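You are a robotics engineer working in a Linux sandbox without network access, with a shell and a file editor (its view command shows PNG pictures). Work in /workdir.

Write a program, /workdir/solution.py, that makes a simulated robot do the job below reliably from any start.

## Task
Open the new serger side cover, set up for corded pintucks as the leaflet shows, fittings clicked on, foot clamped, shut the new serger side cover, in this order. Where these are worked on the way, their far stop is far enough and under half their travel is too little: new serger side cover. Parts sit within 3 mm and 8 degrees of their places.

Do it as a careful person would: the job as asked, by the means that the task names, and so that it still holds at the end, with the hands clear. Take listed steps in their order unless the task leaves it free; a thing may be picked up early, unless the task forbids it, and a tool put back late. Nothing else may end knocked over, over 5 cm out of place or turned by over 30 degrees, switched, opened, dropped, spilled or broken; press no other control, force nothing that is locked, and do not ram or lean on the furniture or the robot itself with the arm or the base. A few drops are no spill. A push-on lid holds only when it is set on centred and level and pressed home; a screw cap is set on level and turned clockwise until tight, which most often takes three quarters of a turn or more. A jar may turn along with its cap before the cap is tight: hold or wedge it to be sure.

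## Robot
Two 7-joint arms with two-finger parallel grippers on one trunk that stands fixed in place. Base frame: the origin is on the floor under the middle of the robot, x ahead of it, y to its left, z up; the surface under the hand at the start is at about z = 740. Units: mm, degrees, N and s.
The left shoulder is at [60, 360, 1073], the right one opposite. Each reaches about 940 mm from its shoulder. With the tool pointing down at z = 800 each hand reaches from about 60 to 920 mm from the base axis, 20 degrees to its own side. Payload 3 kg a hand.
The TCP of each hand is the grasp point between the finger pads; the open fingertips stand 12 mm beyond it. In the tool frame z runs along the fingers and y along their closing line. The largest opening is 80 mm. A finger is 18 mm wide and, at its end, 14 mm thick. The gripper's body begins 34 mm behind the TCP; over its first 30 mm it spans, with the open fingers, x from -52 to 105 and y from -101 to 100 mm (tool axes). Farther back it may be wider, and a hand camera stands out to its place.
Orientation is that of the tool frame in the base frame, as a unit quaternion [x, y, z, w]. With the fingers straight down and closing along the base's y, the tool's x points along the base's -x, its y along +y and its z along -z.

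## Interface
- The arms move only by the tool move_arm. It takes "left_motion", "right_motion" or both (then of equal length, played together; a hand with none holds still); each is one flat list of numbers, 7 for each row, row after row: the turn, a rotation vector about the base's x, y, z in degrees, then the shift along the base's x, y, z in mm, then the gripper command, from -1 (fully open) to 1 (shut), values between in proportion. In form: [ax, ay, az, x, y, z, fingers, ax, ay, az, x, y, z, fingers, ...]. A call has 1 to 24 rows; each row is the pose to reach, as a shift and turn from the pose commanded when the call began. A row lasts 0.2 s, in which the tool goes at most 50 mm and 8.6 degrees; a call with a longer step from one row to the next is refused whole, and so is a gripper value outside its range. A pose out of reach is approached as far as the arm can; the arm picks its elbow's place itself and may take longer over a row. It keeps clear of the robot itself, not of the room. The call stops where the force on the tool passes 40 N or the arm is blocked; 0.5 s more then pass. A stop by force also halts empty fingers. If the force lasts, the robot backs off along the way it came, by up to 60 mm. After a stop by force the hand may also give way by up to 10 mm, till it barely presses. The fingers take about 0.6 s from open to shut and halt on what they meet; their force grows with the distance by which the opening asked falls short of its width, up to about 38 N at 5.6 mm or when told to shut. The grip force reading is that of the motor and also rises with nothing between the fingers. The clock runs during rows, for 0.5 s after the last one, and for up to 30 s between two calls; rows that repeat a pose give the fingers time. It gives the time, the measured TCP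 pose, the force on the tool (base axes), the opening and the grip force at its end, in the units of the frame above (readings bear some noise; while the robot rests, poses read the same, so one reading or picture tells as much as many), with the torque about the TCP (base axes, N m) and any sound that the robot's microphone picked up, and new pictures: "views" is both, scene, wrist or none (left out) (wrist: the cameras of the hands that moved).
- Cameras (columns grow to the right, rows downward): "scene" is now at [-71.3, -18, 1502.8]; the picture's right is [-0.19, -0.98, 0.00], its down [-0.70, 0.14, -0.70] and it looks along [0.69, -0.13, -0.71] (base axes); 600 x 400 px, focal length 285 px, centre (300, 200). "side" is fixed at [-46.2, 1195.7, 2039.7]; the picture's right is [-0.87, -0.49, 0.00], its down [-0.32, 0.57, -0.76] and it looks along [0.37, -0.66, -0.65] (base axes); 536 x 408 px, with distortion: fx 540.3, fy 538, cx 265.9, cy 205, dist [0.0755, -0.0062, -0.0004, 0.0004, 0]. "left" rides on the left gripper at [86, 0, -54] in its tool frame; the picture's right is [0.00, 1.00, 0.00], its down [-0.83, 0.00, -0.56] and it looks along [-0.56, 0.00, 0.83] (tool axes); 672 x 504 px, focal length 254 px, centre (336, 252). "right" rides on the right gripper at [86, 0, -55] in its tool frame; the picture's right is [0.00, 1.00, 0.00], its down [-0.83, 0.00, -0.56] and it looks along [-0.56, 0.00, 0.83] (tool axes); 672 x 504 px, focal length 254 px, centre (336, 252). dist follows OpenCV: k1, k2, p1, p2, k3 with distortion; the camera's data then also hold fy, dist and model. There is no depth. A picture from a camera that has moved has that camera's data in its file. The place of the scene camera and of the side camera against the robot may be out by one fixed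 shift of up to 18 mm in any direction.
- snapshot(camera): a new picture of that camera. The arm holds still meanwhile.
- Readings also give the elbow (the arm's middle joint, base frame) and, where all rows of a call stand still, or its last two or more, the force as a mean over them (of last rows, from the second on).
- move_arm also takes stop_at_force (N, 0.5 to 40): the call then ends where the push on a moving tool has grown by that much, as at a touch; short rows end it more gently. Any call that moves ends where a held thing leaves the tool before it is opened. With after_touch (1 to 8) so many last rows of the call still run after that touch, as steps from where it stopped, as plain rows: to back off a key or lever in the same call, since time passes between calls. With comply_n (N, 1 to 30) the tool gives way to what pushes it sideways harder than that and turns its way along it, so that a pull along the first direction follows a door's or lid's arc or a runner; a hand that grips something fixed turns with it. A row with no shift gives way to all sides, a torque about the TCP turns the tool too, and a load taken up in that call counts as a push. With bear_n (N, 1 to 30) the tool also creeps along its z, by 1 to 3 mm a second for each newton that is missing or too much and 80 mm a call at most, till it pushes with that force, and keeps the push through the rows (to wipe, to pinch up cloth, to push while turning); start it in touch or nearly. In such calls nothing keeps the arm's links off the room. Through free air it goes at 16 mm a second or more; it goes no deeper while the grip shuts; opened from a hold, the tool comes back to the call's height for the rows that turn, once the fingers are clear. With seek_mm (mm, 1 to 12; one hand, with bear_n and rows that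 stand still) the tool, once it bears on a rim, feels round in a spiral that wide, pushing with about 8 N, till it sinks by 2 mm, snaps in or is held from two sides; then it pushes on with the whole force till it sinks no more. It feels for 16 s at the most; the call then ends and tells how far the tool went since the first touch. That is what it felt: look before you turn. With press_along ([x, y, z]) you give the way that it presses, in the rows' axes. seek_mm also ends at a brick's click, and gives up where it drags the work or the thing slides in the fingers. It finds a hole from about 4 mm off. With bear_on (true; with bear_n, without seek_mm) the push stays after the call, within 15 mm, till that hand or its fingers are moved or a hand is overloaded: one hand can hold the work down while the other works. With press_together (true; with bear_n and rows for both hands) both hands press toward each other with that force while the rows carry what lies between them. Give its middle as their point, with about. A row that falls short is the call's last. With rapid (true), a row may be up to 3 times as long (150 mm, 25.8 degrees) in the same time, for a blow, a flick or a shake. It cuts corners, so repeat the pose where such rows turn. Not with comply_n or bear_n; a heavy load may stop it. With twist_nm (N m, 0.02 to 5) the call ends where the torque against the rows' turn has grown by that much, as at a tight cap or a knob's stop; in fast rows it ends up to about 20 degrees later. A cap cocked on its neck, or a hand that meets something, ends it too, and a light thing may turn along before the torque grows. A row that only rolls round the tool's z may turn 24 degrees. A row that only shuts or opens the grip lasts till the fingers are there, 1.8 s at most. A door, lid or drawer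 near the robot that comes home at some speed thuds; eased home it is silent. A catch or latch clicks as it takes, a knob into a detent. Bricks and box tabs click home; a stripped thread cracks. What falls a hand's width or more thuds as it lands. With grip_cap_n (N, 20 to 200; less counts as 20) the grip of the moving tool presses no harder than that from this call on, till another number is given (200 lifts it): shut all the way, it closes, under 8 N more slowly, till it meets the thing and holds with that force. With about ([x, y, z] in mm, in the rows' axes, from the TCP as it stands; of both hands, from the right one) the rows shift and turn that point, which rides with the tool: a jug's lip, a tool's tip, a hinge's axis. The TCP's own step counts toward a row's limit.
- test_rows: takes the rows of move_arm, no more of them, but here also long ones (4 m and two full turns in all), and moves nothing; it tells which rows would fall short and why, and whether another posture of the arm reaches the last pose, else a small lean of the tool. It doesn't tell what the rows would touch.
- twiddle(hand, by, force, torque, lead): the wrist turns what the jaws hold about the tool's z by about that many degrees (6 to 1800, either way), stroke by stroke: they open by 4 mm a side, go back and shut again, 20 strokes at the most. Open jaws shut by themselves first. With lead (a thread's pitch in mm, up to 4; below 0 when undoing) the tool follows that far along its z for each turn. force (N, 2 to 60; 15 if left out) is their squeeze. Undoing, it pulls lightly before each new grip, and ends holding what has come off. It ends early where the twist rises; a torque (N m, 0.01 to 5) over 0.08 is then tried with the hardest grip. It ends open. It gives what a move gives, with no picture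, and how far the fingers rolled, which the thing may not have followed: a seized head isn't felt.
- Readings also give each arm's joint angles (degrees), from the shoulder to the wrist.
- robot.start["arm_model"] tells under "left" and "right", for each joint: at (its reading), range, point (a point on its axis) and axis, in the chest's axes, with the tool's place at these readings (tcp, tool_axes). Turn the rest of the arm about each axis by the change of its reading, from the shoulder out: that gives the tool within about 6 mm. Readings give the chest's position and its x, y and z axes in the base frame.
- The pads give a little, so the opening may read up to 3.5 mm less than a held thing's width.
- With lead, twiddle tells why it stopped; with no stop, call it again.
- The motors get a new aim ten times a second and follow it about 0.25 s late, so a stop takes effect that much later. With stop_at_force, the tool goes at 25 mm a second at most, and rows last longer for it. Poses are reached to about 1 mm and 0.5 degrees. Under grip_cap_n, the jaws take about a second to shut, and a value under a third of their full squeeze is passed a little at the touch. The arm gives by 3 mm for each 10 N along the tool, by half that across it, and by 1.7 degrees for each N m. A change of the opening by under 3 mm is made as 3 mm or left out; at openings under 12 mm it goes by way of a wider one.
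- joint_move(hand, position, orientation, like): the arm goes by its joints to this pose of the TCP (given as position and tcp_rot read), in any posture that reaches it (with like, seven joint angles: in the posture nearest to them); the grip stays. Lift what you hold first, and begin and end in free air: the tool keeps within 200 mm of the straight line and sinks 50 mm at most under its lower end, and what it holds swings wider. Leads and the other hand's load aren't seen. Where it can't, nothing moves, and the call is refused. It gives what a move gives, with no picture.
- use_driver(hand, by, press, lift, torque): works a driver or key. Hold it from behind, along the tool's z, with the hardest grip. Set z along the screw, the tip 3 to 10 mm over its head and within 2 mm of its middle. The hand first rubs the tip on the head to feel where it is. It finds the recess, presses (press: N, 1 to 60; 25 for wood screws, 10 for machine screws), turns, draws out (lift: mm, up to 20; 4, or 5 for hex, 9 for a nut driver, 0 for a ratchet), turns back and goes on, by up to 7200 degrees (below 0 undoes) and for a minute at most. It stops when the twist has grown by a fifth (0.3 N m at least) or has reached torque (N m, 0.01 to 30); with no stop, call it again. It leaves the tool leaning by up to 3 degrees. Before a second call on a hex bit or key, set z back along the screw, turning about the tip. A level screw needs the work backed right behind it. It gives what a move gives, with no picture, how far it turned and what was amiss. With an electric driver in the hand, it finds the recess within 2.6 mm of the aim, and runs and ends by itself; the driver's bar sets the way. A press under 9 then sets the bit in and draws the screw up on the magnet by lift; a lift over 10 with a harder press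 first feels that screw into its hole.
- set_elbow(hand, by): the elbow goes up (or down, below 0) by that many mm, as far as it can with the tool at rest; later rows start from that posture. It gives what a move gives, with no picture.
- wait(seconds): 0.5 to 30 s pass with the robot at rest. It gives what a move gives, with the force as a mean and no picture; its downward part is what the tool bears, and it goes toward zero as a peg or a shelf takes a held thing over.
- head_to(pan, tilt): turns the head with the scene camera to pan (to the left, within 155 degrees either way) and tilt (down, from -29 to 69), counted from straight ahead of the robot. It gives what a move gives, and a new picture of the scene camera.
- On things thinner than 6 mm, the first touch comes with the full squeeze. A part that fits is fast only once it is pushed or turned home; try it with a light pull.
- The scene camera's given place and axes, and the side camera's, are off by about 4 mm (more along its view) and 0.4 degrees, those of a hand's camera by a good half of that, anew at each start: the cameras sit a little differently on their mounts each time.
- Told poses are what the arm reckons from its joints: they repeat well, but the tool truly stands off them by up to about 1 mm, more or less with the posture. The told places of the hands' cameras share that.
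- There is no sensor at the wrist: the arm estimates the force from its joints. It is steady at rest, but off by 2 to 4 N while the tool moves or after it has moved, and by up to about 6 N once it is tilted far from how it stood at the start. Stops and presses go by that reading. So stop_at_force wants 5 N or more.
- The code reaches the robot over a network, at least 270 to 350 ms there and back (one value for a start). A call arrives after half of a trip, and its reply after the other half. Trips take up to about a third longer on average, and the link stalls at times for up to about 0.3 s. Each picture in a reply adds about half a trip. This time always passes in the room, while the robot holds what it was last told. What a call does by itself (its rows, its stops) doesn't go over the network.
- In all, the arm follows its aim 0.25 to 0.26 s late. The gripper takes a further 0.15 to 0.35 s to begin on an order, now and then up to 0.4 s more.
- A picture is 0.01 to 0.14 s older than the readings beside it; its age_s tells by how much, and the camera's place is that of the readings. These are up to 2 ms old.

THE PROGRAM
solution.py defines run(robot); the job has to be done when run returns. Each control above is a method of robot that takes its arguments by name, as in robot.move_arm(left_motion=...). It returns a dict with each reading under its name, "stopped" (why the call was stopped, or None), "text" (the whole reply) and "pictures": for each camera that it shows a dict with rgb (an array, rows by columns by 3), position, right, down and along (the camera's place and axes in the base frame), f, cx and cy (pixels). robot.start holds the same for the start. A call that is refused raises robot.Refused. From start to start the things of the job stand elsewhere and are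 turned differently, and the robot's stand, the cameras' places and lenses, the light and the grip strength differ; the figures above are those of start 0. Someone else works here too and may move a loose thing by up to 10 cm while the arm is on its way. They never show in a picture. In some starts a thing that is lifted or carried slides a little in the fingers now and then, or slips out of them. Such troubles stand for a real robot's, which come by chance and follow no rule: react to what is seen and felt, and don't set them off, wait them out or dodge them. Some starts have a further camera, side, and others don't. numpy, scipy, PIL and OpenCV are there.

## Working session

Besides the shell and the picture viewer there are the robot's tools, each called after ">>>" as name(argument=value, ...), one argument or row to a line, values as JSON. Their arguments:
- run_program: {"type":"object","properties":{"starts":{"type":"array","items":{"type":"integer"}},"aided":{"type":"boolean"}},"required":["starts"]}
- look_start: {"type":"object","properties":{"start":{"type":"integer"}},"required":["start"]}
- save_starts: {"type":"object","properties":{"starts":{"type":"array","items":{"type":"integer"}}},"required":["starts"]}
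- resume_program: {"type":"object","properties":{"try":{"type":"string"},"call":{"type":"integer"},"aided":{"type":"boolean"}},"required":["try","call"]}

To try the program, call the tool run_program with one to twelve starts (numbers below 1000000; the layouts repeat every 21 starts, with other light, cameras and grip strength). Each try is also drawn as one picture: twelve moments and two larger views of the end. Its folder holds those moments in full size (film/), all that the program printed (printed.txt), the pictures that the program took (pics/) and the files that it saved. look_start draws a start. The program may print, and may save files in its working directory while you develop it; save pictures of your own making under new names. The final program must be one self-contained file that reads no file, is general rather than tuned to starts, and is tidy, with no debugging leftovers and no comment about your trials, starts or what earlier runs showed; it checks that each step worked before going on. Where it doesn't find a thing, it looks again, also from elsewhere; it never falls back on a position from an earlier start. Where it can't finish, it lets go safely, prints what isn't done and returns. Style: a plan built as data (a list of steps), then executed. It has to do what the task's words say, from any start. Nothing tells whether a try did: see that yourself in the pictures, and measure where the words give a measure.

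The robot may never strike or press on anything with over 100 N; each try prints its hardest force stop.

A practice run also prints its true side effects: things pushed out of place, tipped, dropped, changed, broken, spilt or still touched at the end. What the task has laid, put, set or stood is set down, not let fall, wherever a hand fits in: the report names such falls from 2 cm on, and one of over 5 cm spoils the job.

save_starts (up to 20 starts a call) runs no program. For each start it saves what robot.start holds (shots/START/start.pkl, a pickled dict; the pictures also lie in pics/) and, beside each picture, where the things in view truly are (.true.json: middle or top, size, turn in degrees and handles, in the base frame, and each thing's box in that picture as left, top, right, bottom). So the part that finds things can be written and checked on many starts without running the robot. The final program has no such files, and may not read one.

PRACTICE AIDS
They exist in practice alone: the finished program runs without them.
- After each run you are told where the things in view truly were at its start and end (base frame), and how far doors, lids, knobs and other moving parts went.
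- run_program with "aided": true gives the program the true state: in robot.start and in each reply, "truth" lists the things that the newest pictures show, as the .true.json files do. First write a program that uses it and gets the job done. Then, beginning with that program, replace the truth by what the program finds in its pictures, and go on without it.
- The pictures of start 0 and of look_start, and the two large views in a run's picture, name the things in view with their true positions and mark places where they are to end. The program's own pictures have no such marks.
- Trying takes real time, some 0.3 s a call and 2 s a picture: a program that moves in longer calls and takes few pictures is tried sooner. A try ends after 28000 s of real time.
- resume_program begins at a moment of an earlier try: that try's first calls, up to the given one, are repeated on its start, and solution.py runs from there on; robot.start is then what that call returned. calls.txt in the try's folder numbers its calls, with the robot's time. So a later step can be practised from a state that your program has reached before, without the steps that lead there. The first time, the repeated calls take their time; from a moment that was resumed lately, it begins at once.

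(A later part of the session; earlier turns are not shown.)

```bash
cd /workdir && cat src/g_parts.py src/i_stance.py
```

```text
# ---------------------------------------------------------------- the serger and its parts

BED, DECK, PIN_TOP, MAST_TOP = 855.0, 949.0, 1010.0, 1144.0
PINS = [(153.0, -186.7), (153.0, -258.8), (147.7, -335.0), (54.7, -339.8)]
MAST, BAR_DEPTH = (98.0, -278.8), 35.0
HINGE, COVER_TRAVEL = vec(0, 0, 758), 55.0
LEVER_PIVOT, LEVER_TRAVEL = vec(0.3, 36, 912), 50.0
SERGER_BODY = {
    "bed": Block((-130, -184, TABLE), (126, -58, BED)),
    "pillar": Block((-38, -308, TABLE), (173, -183, DECK)),
    "door handle": Block((-46, -300, 866), (-36, -284, 902)),
    "head": Block((-34, -308, 920), (75, 31, 1016), 38),
    "thread guides": Block((70, -308, 940), (83, -120, 998)),
    "face": Block((-34, -58, 903), (74, 31, 975), 6),
    "take-up": Block((-42, -56, 908), (-30, -24, 1005), 3),
    "needle housing": Block((-39, -80, 922), (-15, -59, 950)),
    "needle": Block((-38, -80, 880), (25, -60, 925)),
    "slider": Block((-42, -126, 950), (-30, -102, 968)),
    "selector": Block((-44, -262, 955), (-30, -240, 975)),
    "dial": Block((-30, -329, 940), (14, -305, 984), 21),
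    "feed lever": Block((-33, -331, 802), (1, -305, 815)),
    "handwheel": Block((50, -332, 786), (118, -305, 854), 33),
    "deck": Block((21, -364, 893), (191, -149, DECK)),
    "lever": Block((-30, 28, 886), (8, 44, 921)),
    "mast": Post((*MAST, DECK), MAST_TOP - DECK, 6.5),
    **{f"pin {k}": Post((*pin, DECK), PIN_TOP - DECK, 6.5, 3) for k, pin in enumerate(PINS)}}
COVER_BODY = {
    "cover wall": Block((-125, -8, -6), (126, 2, 96)),
    "cover top": Block((-129, -58, 88), (126, 2, 96)),
    "cover front": Block((-122, -58, 0), (-80, 0, 96)),
    "cover back": Block((116, -58, 0), (126, 0, 96)),
    "cover handle": Block((-51, 0, 79), (-9, 9, 87))}
BED_EDGES = [[(*a, BED), (*b, BED)] for a, b in [
    ((-129.9, -62), (-129.9, -170)), ((-115, -183.8), (-40, -183.8)), ((-35.1, -92), (-35.1, -178)),
    ((-80, -87), (-40, -87)), ((-82.7, -60), (-82.7, -85))]]
COVER_EDGES = [[(-129.9, -15, 97), (-129.9, -52, 97)], [(-115, 1.3, 97), (-45, 1.3, 97)]]
DECK_EDGES = [[(*a, DECK), (*b, DECK)] for a, b in [
    ((190.8, -165), (190.8, -345)), ((40, -364.3), (175, -364.3)), ((100, -148.7), (175, -148.7))]]
LABEL = ("red", corners((-31.2, -92, 948.5), (-31.2, -61, 972)))
MAST_SHAPE = Shape([("any", rings((5, DECK), (5, 1108))), ("any", rings((6.5, 1108), (6.5, MAST_TOP)))])
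UPRIGHTS = [("any", rings((6.3, DECK), (3, PIN_TOP)) + (*pin, 0)) for pin in PINS] + [
    (colour, points + (*MAST, 0)) for colour, points in MAST_SHAPE.pieces]
PLATE = Shape([("black", corners((-52, -84.1, BED), (-29, -81, BED)))], [[(*a, BED), (*b, BED)] for a, b in [
    ((-82.5, -60), (-82.5, -80)), ((-80, -87.1), (-38, -87.1)), ((-34.5, -92), (-34.5, -130)),
    ((-0.9, -90), (-0.9, -104)), ((-130, -62), (-130, -130))]])
SERGER = Shape([LABEL, *UPRIGHTS], BED_EDGES + DECK_EDGES + list(np.add(COVER_EDGES, HINGE)))


class Grasp(Pose):
    """The tool's pose in a part's frame, with the middle of its pads at a point; the fingers close to a gap.

    A grasp with a skew about the part's z becomes a straight one, as the closing fingers turn the part.
    """

    def __init__(self, R, point, gap, cost=0.0, skew=0):
        super().__init__(placed(R, vec(*point), PAD_MIDDLE).p, R)
        self.gap, self.cost, self.skew, self.opening = gap, cost, skew, max(gap + 12, 26) + 0.6 * abs(skew)
        self.straight = Grasp(turn(Z, -skew) @ R, point, gap) if skew else self

    def dip(self, pose, floor):
        """How far the open fingers reach under a floor, with the part at a pose."""
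        reach = self.opening / 2 + 14
        return max(0.0, floor - (pose @ self).at(corners((-9, -reach, -6), (9, reach, 12)))[:, 2].min())

    def altered(self, shift, cost):
        return Grasp(self.R, self.at(PAD_MIDDLE) + shift, self.gap, self.cost + cost, self.skew)


def grasps_round(point, closing, gap, cost=0.0):
    """Grasps from all sides round a closing line."""
    across = {"x": turn(Z, 90), "y": np.eye(3), "z": turn(X, 90)}[closing]
    return [Grasp(across @ turn(Y, pitch) @ turn(Z, roll), point, gap, cost)
            for pitch in range(0, 360, 10) for roll in (0, 180)]


def grasps_across(*sections):
    """Grasps on a round part that lies, at (height, width) pairs; also with the hand leaning to either side."""
    return [Grasp(turn(Z, lean) @ grasp.R, (0, 0, height), gap, k + abs(lean) / 20)
            for k, (height, gap) in enumerate(sections) for lean in (0, -22, 22, -44, 44)
            for grasp in grasps_round((0, 0, height), "y", gap)]


def grasps_from_above(gap, *lows, at=(0, 0), azimuths=(0,), usual=0, step=10):
    """Grasps whose pads reach down to one of the heights; the first height and the usual tilt cost least."""
    return [Grasp(pointing(azimuth, tilt), (*at, low + 9 * np.abs(turn(Y, tilt)[2]).sum()), gap,
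                  0.04 * abs(tilt - usual) + 3 * k)
            for k, low in enumerate(lows) for azimuth in azimuths for tilt in range(60, -61, -step)]


def askew(grasps):
    return [Grasp(turn(Z, skew) @ grasp.R, grasp.at(PAD_MIDDLE), grasp.gap, grasp.cost + 3 + abs(skew) / 10, skew)
            for grasp in grasps for skew in (-40, -20, 20, 40)]


def bar_grasps():
    """Grasps on the faces of the crossbar, from where the camera has the stem's tip in view, or nearly."""
    for grasp in (grasp for x in (-62, 62, 115) for grasp in grasps_round((x, 0, 174.3), "z", 8)):
        distance = (grasp @ HAND_CAMERA).local(174.3 * Z)[2]
        grasp.cost = 0.0 if distance > 143 else 3.0
        if distance > 110:
            yield grasp


class Kind:
    """A sort of part: how it looks, the room that it takes, and how it is gripped when it stands and when it lies.

    Its origin is in the middle of its underside. `falls` are the turns in which it can come to lie;
    let go at a lean of up to `steady`, it rocks back onto its underside.
    """

    def __init__(self, pieces, body, grasps=(), falls=(), fall_grasps=(), steady=0, is_round=True, heights=()):
        self.shape, self.body, self.grasps, self.fall_grasps = Shape(pieces), body, grasps, fall_grasps
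        self.falls, self.steady, self.is_round, self.heights = falls, steady, is_round, (*heights, TABLE)
        self.balls = np.vstack([solid.balls() for solid in body])
        self.size = np.linalg.norm(np.ptp(self.shape.corners, axis=0))

    def lowest(self, pose):
        return (pose.at(self.balls[:, :3])[:, 2] - self.balls[:, 3]).min()

    def resting(self, R, point):
        """Its pose when it is turned so, with its middle over a point and its lowest spot level with it."""
        pose = Pose(-R @ self.shape.middle * (1, 1, 0), R)
        return pose.shifted(point - self.lowest(pose) * Z)

    def any_yaw(self, R):
        """Whether it is the same at any yaw, when it is turned so."""
        return self.is_round and abs(R[2, 2]) > 0.98

    def attitudes(self, R, height):
        step = 360 if self.any_yaw(R) else 5 if self is BAR else 30
        return [self.resting(turn(Z, yaw) @ R, height * Z) for yaw in range(0, 360, step)]

    def leeway(self, pose):
        return (10, 10, 0, 0, 0, 0 if self.is_round else 15) if pose.upright else (10, 10, 2, 3, 3, 15)


def cone_kind(colour):
    return Kind([(colour, rings((27.7, 8), (18, 100), (16.5, 104))), (None, rings((12, 103), (12, 113))),
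                 ("any", rings((5.8, 113.5)))],
                [Post((0, 0, 0), 103, 27.5, 17), Post((0, 0, 103), 9, 12)], grasps_from_above(39, 73, 82),
                [turn(Y, 96)], grasps_across((88, 39), (55, 46), (24, 52)), 8)


HOLDER = Kind([("grey", rings((24.7, 0), (24.7, 4))), ("grey", rings((16, 4), (12.7, 44))), ("black", rings((7.2, 44.4)))],
              [Post((0, 0, 0), 4, 25), Post((0, 0, 4), 40, 16, 12.5)], grasps_from_above(27, 20, 30),
              [turn(Y, 107), turn(Y, 180)], grasps_across((30, 27), (2, 49)), 36)
REEL = Kind([("purple", rings((19, 3), (19, 33))), ("any", rings((21, 33), (21, 36))), ("black", rings((7, 36)))],
            [Post((0, 0, 0), 36, 21)], grasps_from_above(41, 20, 26),
            [turn(Y, 90)], grasps_across((28, 41), (8, 41)) + grasps_round((0, 0, 18), "z", 36, 2), 30)
CAP = Kind([("red", rings((17, 0), (17, 3))), ("red", rings((10, 3), (10, 12)))],
           [Post((0, 0, 0), 3, 17), Post((0, 0, 3), 9, 10)], grasps_from_above(19, 4.2),
           [turn(Y, 180)], grasps_round((0, 0, 1.5), "y", 33), 60)
FOOT_GRASPS = grasps_from_above(18, -2, at=(0, -4.7), azimuths=(90, -90), usual=30, step=5)
FOOT = Kind([("any", np.vstack([corners((-9.3, -8, 0), (9.3, 16, 2.4)), corners((-9.3, -20.8, 5), (9.3, -20.8, 6.6))])),
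             ("orange", corners((-8.5, 14.2, 4.9), (8.5, 20.1, 4.9)))],
            [Block((-9.3, -21, 0), (9.3, 21, 8))],
            FOOT_GRASPS + askew(FOOT_GRASPS[::2]),
            [turn(Y, 180), turn(Y, 90), turn(Y, -90)], grasps_round((0, 6, 2), "x", 18) + grasps_round((0, 0, 4), "y", 41),
            55, False, (760.0,))
GUIDE = Kind([("orange", np.vstack([corners((-5, -5.7, 2), (15, 5.7, 2)), corners((-1, -5.7, 5.4), (8.5, 5.7, 5.4))])),
              ("orange", corners((-15, -6, 0), (15, 6, 2))),
              ("orange", rings((4.9, -4.3), (4.9, 4.3))[:, (0, 2, 1)] + (4, 0, 10.3))],
             [Block((-15, -6, 0), (15, 6, 3)), Block((-1, -5, 3), (9, 5, 15))],
             grasps_from_above(9, 2.8, at=(3.5, 0), azimuths=(0, 180), usual=30) +
             askew(grasps_from_above(11, 0, azimuths=(0, 180), usual=30)),
             [turn(Y, -143), turn(Y, 122), turn(X, 90), turn(X, -90)],
             grasps_round((3.5, 0, 6), "y", 9.5) + grasps_round((0, 0, 1), "x", 29), 40, False, (756.0,))
BAR = Kind([("any", corners((-88, -7, 170.5), (170, 7, 178))), ("any", rings((3, 0), (3, 170.5)))],
           [Post((0, 0, 0), 169, 3), Block((-89, -7, 170), (171, 21, 178))], list(bar_grasps()),
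           [turn(X, 88.7), turn(X, -84)], list(bar_grasps()), is_round=False)
STEM = Shape([("any", rings((3, 0), (3, 90)))])
BAR_IN_STAND = Shape([*BAR.shape.pieces, (None, rings((12, -10), (12, 55)))])
STAND = Kind([("wood", corners((-50, -40, 10), (50, 40, 10))), ("any", rings((12, 10), (12, 65)))],
             [Block((-50, -40, 0), (50, 40, 10)), Post((0, 0, 10), 55, 12)], is_round=False)


class Part:
    """A part, where it was last seen, and whether it is still to be fitted."""

    def __init__(self, name, kind):
        self.name, self.kind, self.pose, self.seen, self.loose = name, kind, None, None, True

    def unplace(self):
        self.seen, self.pose = self.middle(), None

    def located(self):
        if self.pose is None:
            raise Trouble(f"the {self.name} isn't to be seen")
        return self

    def middle(self):
        return self.pose.at(self.kind.shape.middle) if self.pose else self.seen

    def is_at(self, pose, tolerance):
        return self.located().pose.upright and np.linalg.norm(self.pose.p - pose.p) < tolerance

    def solids(self):
        return [solid.moved(self.pose) for solid in self.kind.body]


# ---------------------------------------------------------------- choosing how to carry a part

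ROOMY, GOOD, TIGHT = 12.0, 6.0, 1.0
BED_CORNER = (-102, -156, BED)
Stance = collections.namedtuple("Stance", "score hand spot grasp place pose loaded empty")
Stance.__doc__ = """A hand at a spot: the part's place, the tool's pose, and its shifts from there with and without the part."""
Leg = collections.namedtuple("Leg", "merit part take leave")
NO_LEG = Leg(-np.inf, None, None, None)


class Chooser:
    """Finds the roomiest way to carry a part, as the bench stands now. With a whim, it may choose another."""

    def __init__(self, bench, hands, whim=0.0):
        self.bench, self.hands, self.whim = bench, hands, whim
        self.solids, self.named = functools.cache(bench.solids), functools.cache(bench.named)
        for method in (self.grasps, self.stance, self.ways_off, self.table_places):
            setattr(self, method.__name__, functools.cache(method))

    def grasps(self, part, spot):
        """The grasps that suit a part as it rests, with the fingers no lower than the floor."""
        pose = spot.poses[0]
        return [grasp.altered(dip * pose.R[2], self.whim * CHANCE.random())
                for grasp in (part.kind.grasps if pose.upright else part.kind.fall_grasps)
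                if (dip := grasp.dip(pose, spot.floor)) < 13]

    def ways_off(self, part, spot):
        """Rows of shifts that free a part, the plainest first: straight up, or first aside along the table."""
        if spot.ground != ("table",):
            return [[spot.rise * Z]]
        balls, solids = carried(part.kind.balls, spot.poses[0]), self.solids(part.name, *spot.ground)
        ways = []
        for aside in [0 * Z, *rings((20, 4), (45, 4), (80, 4), (130, 4), count=12)]:
            way = [aside, aside + spot.rise * Z][not aside.any():]
            room = clearance(solids, swept(balls, shifts_along(way)), ROOMY)
            if room.min() > min(room[0], GOOD) - 1:
                ways.append((min(room[-3:].min(), GOOD) - 0.03 * np.linalg.norm(aside), way))
        return [way for _, way in sorted(ways, key=lambda pair: -pair[0])]

    @staticmethod
    def ways_clear(part, tool, opening, up):
        """The ways, up or back, by which the open hand gets clear of a part, each with the room for its palm."""
        for way in (55 * up, -55 * tool.R[:, 2]):
            bodies = swept(carried(hand_balls(opening), tool), shifts_along([way]))
            if clearance(part.kind.body, bodies).min() > 0.5:
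                yield 2 * clearance(part.kind.body, bodies[:, :len(PALM)]).min(), way

    def stance(self, hand, part, spot, grasp):
        """The roomiest stance that an arm can take at a spot with a grasp, or None."""
        up, drop = spot.poses[0].R[2], grasp.dip(spot.poses[0] @ spot.offset, spot.floor)
        tool = (spot.offset @ grasp).shifted(drop * up)
        places = sorted((place for place in spot.poses if hand.chain.spare(place @ tool) > 2),
                        key=lambda place: abs(wrapped(heading(place.R @ tool.R[:, 1]) - 90 - hand.middle)))
        if not places or drop > 10:
            return None
        solids, ground = self.solids(part.name, *spot.ground), self.named(*spot.ground)
        own, poses = hand_balls(grasp.opening), [place @ tool for place in places]
        bodies = np.array([carried(own, pose) for pose in poses])
        bounds = np.min([clearance(solids, bodies, ROOMY), 2 * clearance(ground, bodies[:, :len(PALM)], ROOMY),
                         [hand.chain.spare(pose) for pose in poses]], axis=0) - drop / 3
        best, least = None, TIGHT
        outs = list(self.ways_clear(part, tool, grasp.opening, up)) if bounds.max() > least else []
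        for k in np.argsort(-bounds.round(), kind="stable") if outs else ():
            if bounds[k] < least + 0.5:
                break

            def roomiest(ways):
                found = (0.0, None)
                for limit, way in ways:
                    room = min(clearance(solids, swept(bodies[k], shifts_along(way)), ROOMY).min(), limit, bounds[k],
                               hand.chain.spare(poses[k].shifted(way[-1])))
                    found = (room, way) if room > found[0] else found
                    if room > bounds[k] - 2:
                        break
                return found
            score, empty = roomiest((limit, [places[k].R @ way]) for limit, way in outs)
            if score > least:
                score, loaded = roomiest((score, way) for n, way in enumerate(self.ways_off(part, spot))
                                         if n < 4 or unit(way[0])[:2] @ poses[k].R[:2, 2] < -0.9 * math.hypot(*poses[k].R[:2, 2]))
            if score > least:
                score = min(score, hand.arm_room(solids + ground, [poses[k].shifted(by) for by in (*empty, 0 * Z, *loaded)]))
            if score > least:
                best, least = Stance(score, hand, spot, grasp, places[k], poses[k], loaded, empty[0]), score
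        return best

    def leg(self, part, source, spots_for, least=-np.inf):
        """The best single carry from the source to one of the spots that a function gives for each grasp."""
        enough = ROOMY - 1 if part.kind.is_round and source.poses[0].upright else GOOD
        best, options = NO_LEG._replace(merit=least), []
        for hand in self.hands:
            across = abs(source.poses[0].p[1] - hand.home.p[1])
            options += [(grasp.cost + spot.cost + max(0.0, across - 500) / 100, across, hand, grasp, spot)
                        for grasp in self.grasps(part, source) for spot in spots_for(grasp)]
        for cost, _, hand, grasp, spot in sorted(options, key=lambda option: option[:2]):
            if best.merit >= enough - cost:
                break
            take = self.stance(hand, part, source, grasp)
            leave = take and take.score - cost > best.merit and self.stance(hand, part, spot, grasp.straight)
            if leave and leave.score - cost > best.merit:
                best = Leg(min(take.score, leave.score) - cost, part, take, leave)
        return best if best.part else NO_LEG

    def table_places(self, part):
        """Free places on the table beside the serger, on the part's side but away from it."""
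        away = [Post(part.middle() - 100 * Z, 200, 60)]
        if self.bench.serger.local(part.middle())[1] > -100:
            return self.bench.free_places((-260, 120), (260, 420), (-60, 220), away)
        return self.bench.free_places((-320, -700), (260, -200), (-80, -470), away)

    def stops(self, part, R, step=15):
        """Spots where a part can be put down on its way, turned so: on the bed's corner and on the table."""
        kind, stops = part.kind, []
        for point, ground in [(self.bench.serger.at(BED_CORNER), "bed")] * (kind is not BAR) + [
                (place, "table") for place in self.table_places(part)[:1]]:
            poses = all_round(kind.resting(R, point), point, step)
            rooms = clearance(self.solids(part.name, ground), [carried(kind.balls, pose) for pose in poses])
            if rooms.max() > GOOD and np.linalg.norm(part.middle() - point) > 60:
                stops.append(Spot([pose for pose, room in zip(poses, rooms) if room > GOOD], (ground,), 25))
        return stops

    def way_stops(self, part):
        """Stops that leave a part standing or lying as it is; one for each yaw, where that matters."""
        for R in [np.eye(3)] if part.pose.upright and part.kind is not BAR else part.kind.falls:
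            if part.kind.any_yaw(R):
                yield from self.stops(part, R)
            else:
                yield from (Spot([pose], stop.ground, stop.rise) for stop in self.stops(part, R, 45) for pose in stop.poses)

    def direct(self, part, source, targets, least):
        """The best single carry to a target or, for a fallen part, to where it stands again."""
        if source.poses[0].upright or part.kind is BAR:
            return self.leg(part, source, lambda grasp: targets, least)
        stops = self.stops(part, np.eye(3))

        def leaning(grasp):
            axis, tilt = unit(np.cross(Z, grasp.R[:, 2]) + 1e-6 * grasp.R[:, 1]), math.degrees(math.acos(-grasp.R[2, 2]))
            for lean in {0, *(vec(0.4, 0.7, 1) * part.kind.steady // 10 * 10)}:
                if tilt - lean < 105:
                    cost = 4 * lean / part.kind.steady + max(0, tilt - lean - 65) / 12
                    yield from (stop.leaning(part.kind.resting(turn(axis, lean), 0 * Z), cost) for stop in stops)
        return self.leg(part, source, leaning, least)

    def first_leg(self, parts, targets):
        """The first leg of the best way to bring one of the parts on, directly or by way of a stop."""
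        sources, best = {part: self.bench.spot_of(part) for part in parts}, NO_LEG
        for part, source in sources.items():
            best = max(best, self.direct(part, source, targets, best.merit), key=lambda leg: leg.merit)
        for part, source in sources.items():
            for stop in self.way_stops(part) if source.rise else ():
                if best.merit >= GOOD - 2 - 3 * (not part.pose.upright):
                    return best
                leg = self.leg(part, source, lambda grasp: [stop], best.merit + 2)
                if leg.part and (onward := self.direct(part, stop, targets, best.merit + 2)).part:
                    best = leg._replace(merit=min(leg.merit, onward.merit) - 1.5)
        return best

    def next_leg(self, parts, targets):
        """The next carry on the way of one of the parts to a target; it may be that of a neighbour, to make room."""
        parts = [part for part in parts if part.located().pose.upright] or parts[:1]
        leg = self.first_leg(parts, targets)
        room, part = leg.take.score if leg.part else 0.0, leg.part or parts[0]
        neighbours = sorted((other for other in self.bench.parts.values() if other.loose and other.kind.is_round and
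                             other.pose and other not in parts and np.linalg.norm(other.middle() - part.middle()) < 250),
                            key=lambda other: np.linalg.norm(other.middle() - part.middle()))[:4]
        for group in [[other] for other in neighbours] + [neighbours] if room < GOOD / 2 and neighbours else ():
            freed = Chooser(self.bench.lacking(group), self.hands).first_leg(parts, targets)
            for other in group if freed.part and freed.take.score > room + 2 else ():
                aside = self.aside(other, part)
                if aside.merit > 0:
                    return aside
        if leg.part is None:
            raise Trouble(f"no hand can bring the {part.name} to its place")
        return leg

    def aside(self, part, other):
        """The best carry of a part to a free place on the table, away from another one."""
        places = self.bench.free_places((-320, -700), (260, -200), (-80, -470), [Post(other.pose.p, 100, 130)])[:4]
        spots = [Spot(all_round(part.kind.resting(part.pose.R, place), place, 15), ("table",), 160) for place in places]
        return self.leg(part, self.bench.spot_of(part), lambda grasp: spots)

    def ways_down(self, hand, part, grasp):
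        """The stances in which a hand can put down what it holds: standing, or else lying."""
        for R in [np.eye(3)] * (part.kind is not BAR) + part.kind.falls:
            yield from filter(None, (self.stance(hand, part, stop, grasp) for stop in self.stops(part, R)[::-1]))
```

```bash
cd /workdir && cat src/h_bench.py src/f_fit.py
```

```text
# ---------------------------------------------------------------- what stands where

REACH = (vec(150, -1100), vec(1150, 900))
SURE = 0.62


def around(centre, radius, spacing):
    places = grid(centre[:2] - radius, centre[:2] + radius, spacing).reshape(-1, 3)
    return places[np.linalg.norm((places - centre)[:, :2], axis=1) <= radius]


def crossings(found):
    """The points in the room that matched pixels show."""
    points = [np.empty((0, 3))]
    for a, here, b, there in found:
        rays_a, rays_b = a.rays(here), b.rays(there)
        across = np.cross(rays_a, rays_b)
        good = (np.abs(passing(a, here, b, there)) < 0.6) & (np.linalg.norm(across, axis=1) > 0.15)
        depths = np.sum(np.cross(b.pose.p - a.pose.p, rays_b) * across, 1) / (np.sum(across ** 2, 1) + 1e-9)
        points.append((a.pose.p + rays_a * depths[:, None])[good & (depths > 0)])
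    return np.vstack(points)


def in_stand(bar):
    return bar.upright and bar.p[2] < TABLE + 25


def fit_in_stand(views, stand):
    """Fits the wooden stand, and then the thread bar in it, which leans a little toward its long arm: (support, pose)."""
    near = [stand.shifted(by) for by in (0 * Z, *rings((5, 0), (10, 0), count=5))]
    stands, stand = best_fit(views, STAND.shape, near, STAND.leeway(stand), reaches=(5, 3, 2, 1.5))
    score, pose = best_fit(views, BAR_IN_STAND, [stand @ Pose(10 * Z, turn(Y, 0.5))], (0.1, 0.1, 0.1, 0.1, 0.1, 3),
                           reaches=(6, 4, 3, 2, 2))
    return score * (stands > SURE), pose


def tees(points, count=6):
    """The poses of the thread bar in which it best follows a cloud of points, from threes of them drawn at random."""
    if len(points) < 30:
        return []
    a, b, c = points[CHANCE.integers(len(points), size=(3, 20000))]
    along = unit(b - a + 1e-6)
    joints = a + along * np.sum((c - a) * along, 1, keepdims=True)
    stem, span, *arms = (np.linalg.norm(run, axis=1) for run in (joints - c, b - a, a - joints, b - joints))
    fitting = (stem > 50) & (stem < 180) & (span > 70) & (np.maximum(*arms) < 175)
    along, joints, up = along[fitting], joints[fitting], unit((joints - c)[fitting])
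    probes = joints[:, None] + np.concatenate([along[:, None] * np.linspace(-85, 165, 18)[:, None],
                                               up[:, None] * np.linspace(-170, -15, 12)[:, None]], 1)
    scores = np.maximum(1 - cKDTree(points).query(probes, distance_upper_bound=10)[0] / 10, 0).mean(1)
    return [placed(np.c_[along[k], np.cross(up[k], along[k]), up[k]], joints[k], 174 * Z) for k in np.argsort(-scores)[:count]]


class Spot:
    """The poses in which a part rests or may rest somewhere, the things under it, and the lift that frees it.

    The offset is where it is let go, in its own frame at rest: a little higher or at a lean, where no hand fits in else.
    """

    def __init__(self, poses, ground, rise, cost=0.0, offset=ORIGIN):
        self.poses, self.ground, self.rise, self.cost, self.offset = poses, ground, rise, cost, offset
        self.floor = {"bed": BED, "deck": DECK}.get(ground[0], TABLE) - 0.5

    def raised(self, by):
        return Spot(self.poses, self.ground, self.rise - by, 6 + by / 15, Pose(by * Z))

    def leaning(self, offset, cost):
        return Spot(self.poses, self.ground, self.rise, self.cost + cost, offset)


class Bench:
    """The serger, its parts and all else on the table, as last seen."""

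    def __init__(self):
        kinds = {"guide": GUIDE, "foot": FOOT, "reel": REEL, "cap": CAP, "bar": BAR, "stand": STAND,
                 **{f"holder {k}": HOLDER for k in (1, 2, 3)},
                 **{f"{colour} cone": cone_kind(colour) for colour in ("orange", "yellow", "blue")}}
        self.parts = {name: Part(name, kind) for name, kind in kinds.items()}
        self.serger, self.plate, self.cover, self.clutter, self.bare = None, None, 0.0, [], None

    def cover_frame(self, angle):
        return self.serger @ Pose(HINGE, turn(X, -angle))

    def things(self):
        """The solids of everything, by name."""
        things = {"table": [Block((*REACH[0], TABLE - 40), (*REACH[1], TABLE))], "clutter": self.clutter}
        if self.serger:
            things.update({name: [solid.moved(self.serger)] for name, solid in SERGER_BODY.items()})
            things.update({name: [solid.moved(self.cover_frame(self.cover))] for name, solid in COVER_BODY.items()})
        return {**things, **{name: part.solids() for name, part in self.parts.items() if part.pose}}

    def solids(self, *without):
        return [solid for name, solids in self.things().items() if name not in without for solid in solids]

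    def named(self, *names):
        return [solid for name, solids in self.things().items() if name in names for solid in solids]

    def lacking(self, parts):
        other = copy.copy(self)
        other.parts = {name: part for name, part in self.parts.items() if part not in parts}
        return other

    def spot_of(self, part):
        pose, kind = part.located().pose, part.kind
        height, poses = kind.lowest(pose), all_round(pose, part.middle(), 5) if kind.any_yaw(pose.R) else [pose]
        if kind is BAR and pose.upright:
            return Spot(poses, ("stand", "table"), 75) if in_stand(pose) else Spot(poses, ("mast",), 0)
        if height < BED - 10:
            return Spot(poses, ("table",), 160 if kind.is_round else 45)
        if height < DECK - 10:
            return Spot(poses, ("bed", "cover top"), 12)
        pins = [k for k, pin in enumerate(PINS) if np.linalg.norm(self.serger.local(pose.p)[:2] - pin) < 6]
        return Spot(poses, self.seat(pins[0], height).ground if pins else ("deck",), max(PIN_TOP + 10 - height, 20))

    def seat(self, pin, height):
        """The spot on one of the pins, over whatever is on it already."""
        pose = self.serger @ level(*PINS[pin], height)
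        below = [name for name, part in self.parts.items()
                 if not part.loose and np.linalg.norm((part.pose.p - pose.p)[:2]) < 10]
        return Spot(all_round(pose, pose.p, 5), (f"pin {pin}", "deck", *below), PIN_TOP + 10 - height)

    def free_places(self, low, high, wanted, avoid=()):
        """Places on bare table between two corners, the free ones near the wanted one first."""
        places = grid(low, high, 20).reshape(-1, 3) + TABLE * Z
        points = self.serger.at(places)
        bare = ndimage.map_coordinates(self.bare, (points[:, :2] - REACH[0]).T / 10, order=1)
        room = distances([*self.solids("table"), *avoid], points + 30 * Z, 110.0)
        scores = np.minimum(3 * bare, room) - 0.1 * np.linalg.norm(places[:, :2] - wanted, axis=1)
        return points[np.argsort(-scores)][:12]

    def find_serger(self, views):
        """From its red label, with its front turned any way toward the robot."""
        label, rough = Shape([LABEL]), Shape([LABEL], SERGER.edges)
        for pose, in likely(views, label, [level(0, 0, 0)], grid(*REACH, 5).reshape(-1, 3), 8):
            starts = [spun(pose, yaw, pose.at(label.middle)) for yaw in range(-72, 73, 8)]
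            _, pose = best_fit(views, rough, starts, (10, 10, 0, 0, 0, 5), reaches=(10, 6, 3))
            pose, shares = fit(views, SERGER, pose, (5, 5, 0, 0, 0, 2))
            if support(shares) > SURE:
                self.serger = pose
                return
        raise Trouble("the serger isn't to be seen")

    def sightings(self, kind, views, places, turns, heights, count=6):
        """Where a kind of part seems to rest over the places, in these turns: (support, pose), the best first."""
        found, machine = [], self.named(*SERGER_BODY, *COVER_BODY)
        for R, height in itertools.product(turns, heights):
            ledges = self.named("deck") if height > BED else self.named("bed", "cover top")
            raised = distances(ledges, places + (np.clip(height, BED, DECK) - 4) * Z) < 0
            attitudes = kind.attitudes(R, height)
            groups = likely(views, kind.shape, attitudes, places[raised == (height >= BED)], count)
            found += search(views, kind.shape, groups, kind.leeway(attitudes[0]), machine)
        return sorted(found, key=lambda pair: -pair[0] - 0.04 * pair[1].upright)

    def candidates(self, part, views, places, fallen=False):
        """The poses in which a part seems to rest over the places, where no other one is; the likeliest first."""
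        kind, upright = part.kind, [np.eye(3)]
        if kind is BAR:
            stands = self.sightings(STAND, views, places, upright, [TABLE], 10)[:4]
            found = [self.refit(part, views, stand @ level(0, 0, 10, yaw)) for _, stand in stands for yaw in (0, 180)]
            found += self.stray_bars(views, places) if fallen else []
        else:
            found = self.sightings(kind, views, places, upright, kind.heights)
            if fallen:
                found += self.sightings(kind, views, places, kind.falls, [TABLE], 4)
                found += self.sightings(kind, views, places, upright + kind.falls, [BED, DECK], 2)
                found += [self.refit(part, views, self.serger @ level(*pin, height)) for pin, height in self.seats(kind)]
        if part.pose:
            found.append(self.refit(part, views, part.pose))
        others = [other.middle() for other in self.parts.values() if other.pose and other is not part and other.kind is not STAND]
        centre, poses = places.mean(0), []
        for score, pose in sorted(found, key=lambda pair: 3e-4 * np.linalg.norm((pair[1].p - centre)[:2]) * fallen -
                                  pair[0] - 0.04 * pair[1].upright):
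            middle = pose.at(kind.shape.middle)
            if score > SURE and all(np.linalg.norm(middle - other) > 20 for other in others):
                poses.append(pose)
                others.append(middle)
        return poses

    def find(self, part, views, places, fallen=False):
        poses = self.candidates(part, views, places, fallen)
        if poses:
            self.note(part, poses[0])
        return bool(poses)

    def note(self, part, pose):
        part.pose = pose
        if part.kind is BAR and in_stand(pose):
            self.parts["stand"].pose = level(*pose.p[:2], TABLE, pose.yaw)

    @staticmethod
    def seats(kind):
        """The pins that a kind of part goes on, and how high it sits there."""
        if kind in (REEL, CAP):
            return [(PINS[3], DECK + 36 * (kind is CAP))]
        return [(pin, DECK + 4 * (kind is not HOLDER)) for pin in PINS[:3] if kind.is_round]

    def stray_bars(self, views, places):
        """Where the thread bar seems to be: in the mast, or anywhere among what is new in the views."""
        in_mast = [self.serger @ level(*MAST, MAST_TOP - BAR_DEPTH, yaw) for yaw in range(0, 360, 10)]
        found = [best_fit(views, BAR.shape, in_mast, (0.5, 0.5, 1, 0.5, 0.5, 5), reaches=(8, 4, 2, 2))]
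        for pose in tees(self.novelties(views, places)):
            near = [view for view in views if view.shows(view.project(pose.at(150 * Z)))]
            found.append(best_fit(near, BAR.shape, [pose], (5, 5, 5, 3, 3, 3), reaches=(6, 4, 3, 2, 1.5)))
        return found

    def novelties(self, views, places):
        """Points over the places that several views show as new, apart from the things that are known."""
        cells = (places[:, None] + np.arange(TABLE + 4, MAST_TOP + 100, 5)[:, None] * Z).reshape(-1, 3)
        votes, known = np.zeros(len(cells), np.int8), self.named(*self.parts, *COVER_BODY)
        for view in (view for view in views if "new" in view.masks):
            votes += view.shows(view.project(cells), view.masks["new"] & ~view.covered_by(known))
        return cells[votes >= 4][distances(self.solids("table", "clutter"), cells[votes >= 4]) > 0]

    def floor_at(self, point):
        """How high the top is that lies under a point."""
        return next((top for top, names in ((DECK, ["deck"]), (BED, ["bed", "cover top"]))
                     if point[2] > top and distances(self.named(*names), vec(*point[:2], top - 4)) < 0), TABLE)

    def find_all(self, views):
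        """Finds the serger, and then the parts as they stand at first: the foot is near the guide."""
        self.find_serger(views)
        guide = self.parts["guide"]
        for part in self.parts.values():
            areas = [(self.serger.at((0, -200, 0)), radius, 5) for radius in (560, 800)]
            if part.kind is FOOT:
                areas = [(guide.pose.p, radius, 2.5) for radius in (80, 180) if guide.pose]
            if part.kind is not STAND:
                any(self.find(part, views, around(*area)) for area in areas)

    def lies_open(self, part, view):
        """Whether a view should show the part, if it is still where it was."""
        points = part.pose.at(part.kind.shape.corners)
        return (view.shows(view.project(points)).mean() > 0.85 and np.linalg.norm(view.pose.p - part.pose.p) < 450 and
                in_sight(view, points.mean(0), self.solids(part.name, "table", "stand", "clutter"), 6))

    @staticmethod
    def refit(part, views, pose, reaches=(12, 6, 3, 2, 2)):
        if part.kind is BAR and in_stand(pose):
            return fit_in_stand(views, level(*pose.p[:2], TABLE, pose.yaw))
        leeway = (0.5, 0.5, 1, 0.5, 0.5, 5) if part.kind is BAR and pose.upright else part.kind.leeway(pose)
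        return best_fit(views, part.kind.shape, [pose], leeway, reaches=reaches)

    def measure(self, part, views, reaches=(12, 6, 3, 2, 2), least=SURE):
        """Fits a part anew where it was last seen. False if it isn't there."""
        score, pose = self.refit(part, views, part.pose, reaches)
        if score > least:
            self.note(part, pose)
        return score > least

    def review(self, view):
        """Follows up the loose parts that a view no longer shows in their places. Returns their names."""
        moved = []
        for part in self.parts.values():
            if part.loose and part.pose and part.kind.is_round and self.lies_open(part, view):
                before, (colour, points) = part.pose, part.kind.shape.pieces[0]
                if view.tinted(colour, before.at(0.8 * points + 0.2 * points.mean(0))).mean() < 0.45:
                    if not (self.measure(part, [view]) or self.find(part, [view], around(before.p, 130, 4))):
                        part.unplace()
                    if part.pose and np.linalg.norm(part.pose.p - before.p) < 6:
                        part.pose = before
                    else:
                        moved.append(part.name)
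        return moved

    def find_plate(self, view):
        """Notes the serger's frame as one close view of the needle plate shows it."""
        frame, shares = fit([view], PLATE, self.serger, (2, 2, 1, 0, 0, 0.5), reaches=(5, 3, 2, 1.5))
        self.plate = frame if support(shares) > SURE else self.serger

    def map_clutter(self, views, found):
        """Maps what else stands on the table: by where no bare top is seen, and by matched pixels."""
        cells, known = grid(*REACH, 10), self.solids("table", "clutter")
        levels = TABLE + np.arange(0, 230, 12.0)
        points = cells[:, :, None] + levels[:, None] * Z
        bare, filled = np.zeros((2, *points.shape[:-1]))
        for view in views:
            free, rgb = view.clear & ~view.covered_by(known), view.raw / view.white
            plain = (rgb.min(-1) > 0.45) & (np.ptp(rgb, axis=-1) < 0.2 * rgb.max(-1))
            pixels = view.project(points)
            bare += view.shows(pixels, plain & free)
            filled += view.shows(pixels, ~plain & free)
        table = ndimage.binary_opening((bare[..., 0] >= 2) & (bare[..., 0] > 2 * filled[..., 0]), iterations=2)
        hidden = bare[..., 0] + filled[..., 0] < 2
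        top = ndimage.binary_fill_holes(ndimage.binary_closing(table | hidden, iterations=4))
        stacked = np.cumprod((filled >= 2) & (filled > 2.5 * bare), -1).sum(-1) * ndimage.binary_erosion(top)
        heights = ndimage.grey_dilation(np.where(stacked > 3, TABLE + 12.0 * stacked, 0), 3)
        spots = crossings(found)
        spots = spots[(spots[:, 2] > TABLE + 25) & (spots[:, 2] < MAST_TOP) &
                      ((spots[:, :2] > REACH[0]) & (spots[:, :2] < REACH[1])).all(1)]
        spots = spots[distances(known, spots) > 20]
        spots = spots[cKDTree(spots).query_ball_point(spots, 30, return_length=True) >= 6]
        printed = np.zeros_like(heights)
        np.maximum.at(printed, tuple(np.int32((spots[:, :2] - REACH[0]) / 10 + 0.5).T), spots[:, 2] + 25)
        disc = np.linalg.norm(grid((-3, -3), (3, 3), 1), axis=-1) < 3.3
        beside_known = distances(known, cells + (TABLE + 20) * Z, 60.0) < 50
        heights = np.maximum(heights * ~beside_known, ndimage.grey_dilation(printed, footprint=disc))
        self.clutter, self.bare = [Relief(cells, heights)], ndimage.distance_transform_edt(table, 10)


# ---------------------------------------------------------------- fitting shapes to pictures

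def depth_in(polygon, pixels):
    """How far inside a convex outline the pixels lie."""
    along = unit(np.roll(polygon, -1, 0) - polygon)
    return ((pixels[:, None] - polygon) * (along[:, ::-1] * (-1, 1))).sum(-1).min(1)


class Shape:
    """How a thing looks: convex pieces (colour, corners), the upper ones last, and straight edges.

    The colour "any" stands for an outline of either contrast; a piece without a colour only hides others.
    """

    def __init__(self, pieces=(), edges=()):
        self.pieces = [(colour, np.array(points, float)) for colour, points in pieces]
        self.edges = np.array(edges, float).reshape(-1, 2, 3)
        self.corners = np.vstack([points for _, points in self.pieces] or [self.edges[:, 0]])
        self.middle = (self.corners.min(0) + self.corners.max(0)) / 2
        self.tints = [(colour, points) for colour, points in self.pieces if colour not in (None, "any")]

    def outline(self, view, pose):
        """For each piece: its colour, points on the outline, and the way out in the picture."""
        hulls = []
        eye = pose.local(view.pose.p)
        for colour, points in self.pieces if eye[2] > self.middle[2] else self.pieces[::-1]:
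            pixels = view.project(pose.at(points))
            if pixels.min() < -5e3:
                return
            order = cv2.convexHull(np.float32(pixels), returnPoints=False)[:, 0]
            edge_on = np.ptp(points[:, 2]) == 0 and unit(eye - points[0])[2] < 0.2
            if len(order) > 2 and not edge_on:
                hulls.append((colour, points[order], pixels[order]))
        for k, (colour, points, _) in enumerate(hulls):
            if colour:
                spots, normals = self.along(view, pose, points, np.roll(points, -1, 0))
                pixels, free = view.project(pose.at(spots)), np.ones(len(spots), bool)
                for j, (other, _, polygon) in enumerate(hulls):
                    if j > k or j < k and other == colour:
                        free &= depth_in(polygon, pixels + normals) < -0.3
                yield colour, spots[free], normals[free]
        if len(self.edges):
            yield ("any", *self.along(view, pose, self.edges[:, 0], self.edges[:, 1]))

    @staticmethod
    def along(view, pose, a, b):
        """Evenly spaced points on the lines from a to b, with the lines' normals in the picture."""
        runs = view.project(pose.at(b)) - view.project(pose.at(a))
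        lengths = np.linalg.norm(runs, axis=1)
        lengths[lengths > 2000] = 0
        ends = np.cumsum(lengths)
        count = int(np.clip(ends[-1] / 2, 12, 240)) if ends[-1] > 6 else 0
        at = (np.arange(count) + 0.5) / max(count, 1) * ends[-1]
        line = np.searchsorted(ends, at)
        share = 1 - (ends[line] - at) / lengths[line]
        return a[line] + (b - a)[line] * share[:, None], unit(runs[line])[:, ::-1] * (1, -1)


def edges_near(view, colour, pixels, normals, reach):
    """How far along each normal the edge of a colour lies, and whether there is a clear one."""
    steps = np.arange(-reach - 2, reach + 2.1, 0.5)
    rgb = view.colours(pixels[:, None] + normals[:, None] * steps[:, None])
    if colour == "any":
        amount = rgb.mean(-1)
        drop = np.abs(amount[:, :-4] - amount[:, 4:]) / (amount.mean(1, keepdims=True) + 0.03)
    else:
        amount = strength(rgb, colour)
        drop = amount[:, :-4] - amount[:, 4:]
    steps, each = steps[2:-2], np.arange(len(pixels))
    peaks = np.where(drop >= ndimage.maximum_filter1d(drop, 3, axis=1), drop, 0)
    best = 2 + np.argmax((np.minimum(peaks, 0.3 + 0.3 * peaks) * (1 - 0.4 * (steps / reach) ** 2))[:, 2:-2], 1)
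    window = np.stack([drop[each, best + k] for k in range(-2, 3)], 1)
    weights = np.maximum(window - 0.6 * window[:, 2:3], 1e-6)
    clear = peaks[each, best] > 0.09
    if colour != "any":
        clear &= looks(rgb[each, best - 1], colour, 1.5)
    return steps[best] + weights @ np.arange(-1, 1.1, 0.5) / weights.sum(1), clear


def fit(views, shape, pose, leeway, axes=np.eye(3), reaches=(6, 3, 2, 1.5)):
    """Moves a shape onto its outline in the views.

    The leeway says how far it may shift along, and turn about, each of the axes. Returns the pose
    and, for each view that should show it, the share of the outline that was found.
    """
    leeway, start, x = vec(*leeway), pose, np.zeros(6)

    def moved(by):
        return Pose(start.p + axes @ (by * leeway)[:3], from_vector(axes @ (by * leeway)[3:]) @ start.R)
    for reach in reaches:
        pose, nudged = moved(x), [moved(x + 1e-3 * e) for e in np.eye(6)]
        slopes, offsets, shares = [np.empty((0, 6))], [np.empty(0)], []
        for view in views:
            found = shown = whole = 0
            for colour, spots, normals in shape.outline(view, pose):
                pixels = view.project(pose.at(spots))
                seen = view.shows(pixels + 2 * normals) & view.shows(pixels - 2 * normals)
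                whole += len(seen)
                if seen.any():
                    spots, normals, pixels = spots[seen], normals[seen], pixels[seen]
                    zoom = max(1.0, 0.55 * view.focal / view.pose.local(pose.at(spots))[:, 2].mean())
                    offset, clear = edges_near(view, colour, pixels, normals, reach * zoom)
                    slope = np.stack([((view.project(p.at(spots)) - pixels) * normals).sum(1) for p in nudged], 1)
                    slopes.append(slope[clear] * 1e3)
                    offsets.append(offset[clear])
                    found, shown = found + (clear & (np.abs(offset) < 1.2 * zoom)).sum(), shown + len(clear)
            if shown > 0.3 * whole:
                shares.append(found / shown)
        slope, offset, step = np.vstack(slopes), np.concatenate(offsets), np.zeros(6)
        for scale in (reach, reach / 2, reach / 4, reach / 4):
            weighted = slope.T / (1 + ((offset - slope @ step) / scale) ** 2)
            step = np.linalg.solve(weighted @ slope + np.eye(6), weighted @ offset - x)
        x = x + step
    return moved(x), shares


def support(shares):
    """One figure for how well a fit held: other things may hide the shape in half of the views."""
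    return float(np.mean(sorted(shares)[len(shares) // 2:])) if shares else 0.0


def best_fit(views, shape, starts, leeway, **options):
    """The best of the fits from several starts: (support, pose)."""
    pose, shares = max((fit(views, shape, start, leeway, **options) for start in starts),
                       key=lambda pair: sum(pair[1]) / (len(pair[1]) + 0.2))
    return support(shares), pose


def end_of_rod(view, top, end):
    """The pixel where a plain rod ends, going down it from a point toward and past the point where it should end."""
    a, b = view.project([top, end])
    line = a + np.arange(0, np.linalg.norm(b - a) + 40, 0.5)[:, None] * unit(b - a)
    line = line[view.shows(line)]
    strip = view.colours(line[:, None] + np.outer(np.arange(-2, 3), unit(b - a)[::-1] * (1, -1)))
    change = np.abs(strip[6:] - strip[:-6]).mean((1, 2))
    marked = np.flatnonzero(change > max(0.04, 3 * np.median(change[:60]))) if len(change) > 60 else []
    return line[3 + marked[0] + np.argmax(change[marked[0]:][:7])] if len(marked) else None


def agreement(views, colour, points, places):
    """How well the views show a colour on a piece, and others round it, with the piece shifted to each of the places."""
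    middle, radius = points.mean(0), np.linalg.norm((points - points.mean(0))[:, :2], axis=1).max()
    inner = middle + 0.6 * (points[::len(points) // 8 + 1] - middle)
    outer = rings((1.2 * radius + 4, points[:, 2].min()), count=6) + middle * (1, 1, 0)
    total, weights = np.zeros(len(places)), np.full(len(places), 0.25 * len(views))
    for view in views:
        seen = np.flatnonzero(view.shows(view.project(places + middle)))
        inside, outside = (view.tinted(colour, places[seen, None] + probes).mean(1) for probes in (inner, outer))
        total[seen] += inside - outside
        weights[seen] += 1
    return total / weights


def likely(views, shape, attitudes, places, count):
    """For those of the places where a shape's colours, or something new, show best: the likeliest poses there."""
    compared = [view for view in views if "new" in view.masks]
    signs = [(compared, "new", points) for colour, points in shape.pieces[:2] if colour and compared]
    signs += [(views, colour, points) for colour, points in shape.tints]
    anchor = signs[0][2].mean(0)
    attitudes = [attitude.shifted(-attitude.at(anchor) * (1, 1, 0)) for attitude in attitudes]
    heights = attitudes[0].at(shape.corners)[:, 2]
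    probes = places[:, None] + np.outer(np.linspace(heights.min(), heights.max(), 4), Z)
    places = places[sum(view.tinted(colour, probes).any(1) * 1 for some, colour, _ in signs for view in some) > (len(views) > 3)]
    scores = np.array([np.mean([agreement(some, colour, attitude.at(points), places) for some, colour, points in signs], 0)
                       for attitude in attitudes])
    groups, size = [], np.clip(np.ptp(shape.corners, axis=0).max() / 2, 22, 40)
    while len(groups) < count and scores.max(initial=0) > 0.04:
        near = np.linalg.norm(places - places[np.argmax(scores.max(0))], axis=1) < size
        tops = scores[:, near].max(1)
        groups.append([attitudes[k].shifted(np.average(places[near], 0, np.maximum(scores[k, near] - 0.6 * tops[k], 0)))
                       for k in np.argsort(-tops)[:12] if tops[k] > 0.3 * tops.max()])
        scores[:, near] = 0
    return groups


def unhidden(eye, point, solids, margin=0.0):
    return distances(solids, np.linspace(eye, point, 40)[:-1]).min() > margin


def in_sight(view, point, solids, margin=0.0):
    """Whether a point is in the picture, with none of the solids before it."""
    return view.shows(view.project(point)) and unhidden(view.pose.p, point, solids, margin)


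def search(views, shape, groups, leeway, solids):
    """The best fit of a shape from each group of poses: (support, pose), the best first."""
    found = []
    for poses in groups:
        middle = poses[0].at(shape.middle)
        near = sorted((view for view in views if in_sight(view, middle + 10 * Z, solids)),
                      key=lambda view: np.linalg.norm(view.pose.p - middle))[:6]
        found.append(best_fit(near, shape, poses, leeway, reaches=(8, 5, 3, 2, 1.5)))
        if len(poses) > 1 and any(np.linalg.norm(view.pose.p - middle) < 250 for view in near):
            pivot = shape.tints[0][1].mean(0)
            poses = [spun(pose, yaw, pose.at(pivot)) for pose in poses for yaw in (-10, 0, 10)]
            found.append(best_fit(near, shape, poses, leeway, reaches=(3, 2, 1.5, 1.5)))
    return sorted(found, key=lambda pair: -pair[0])
```

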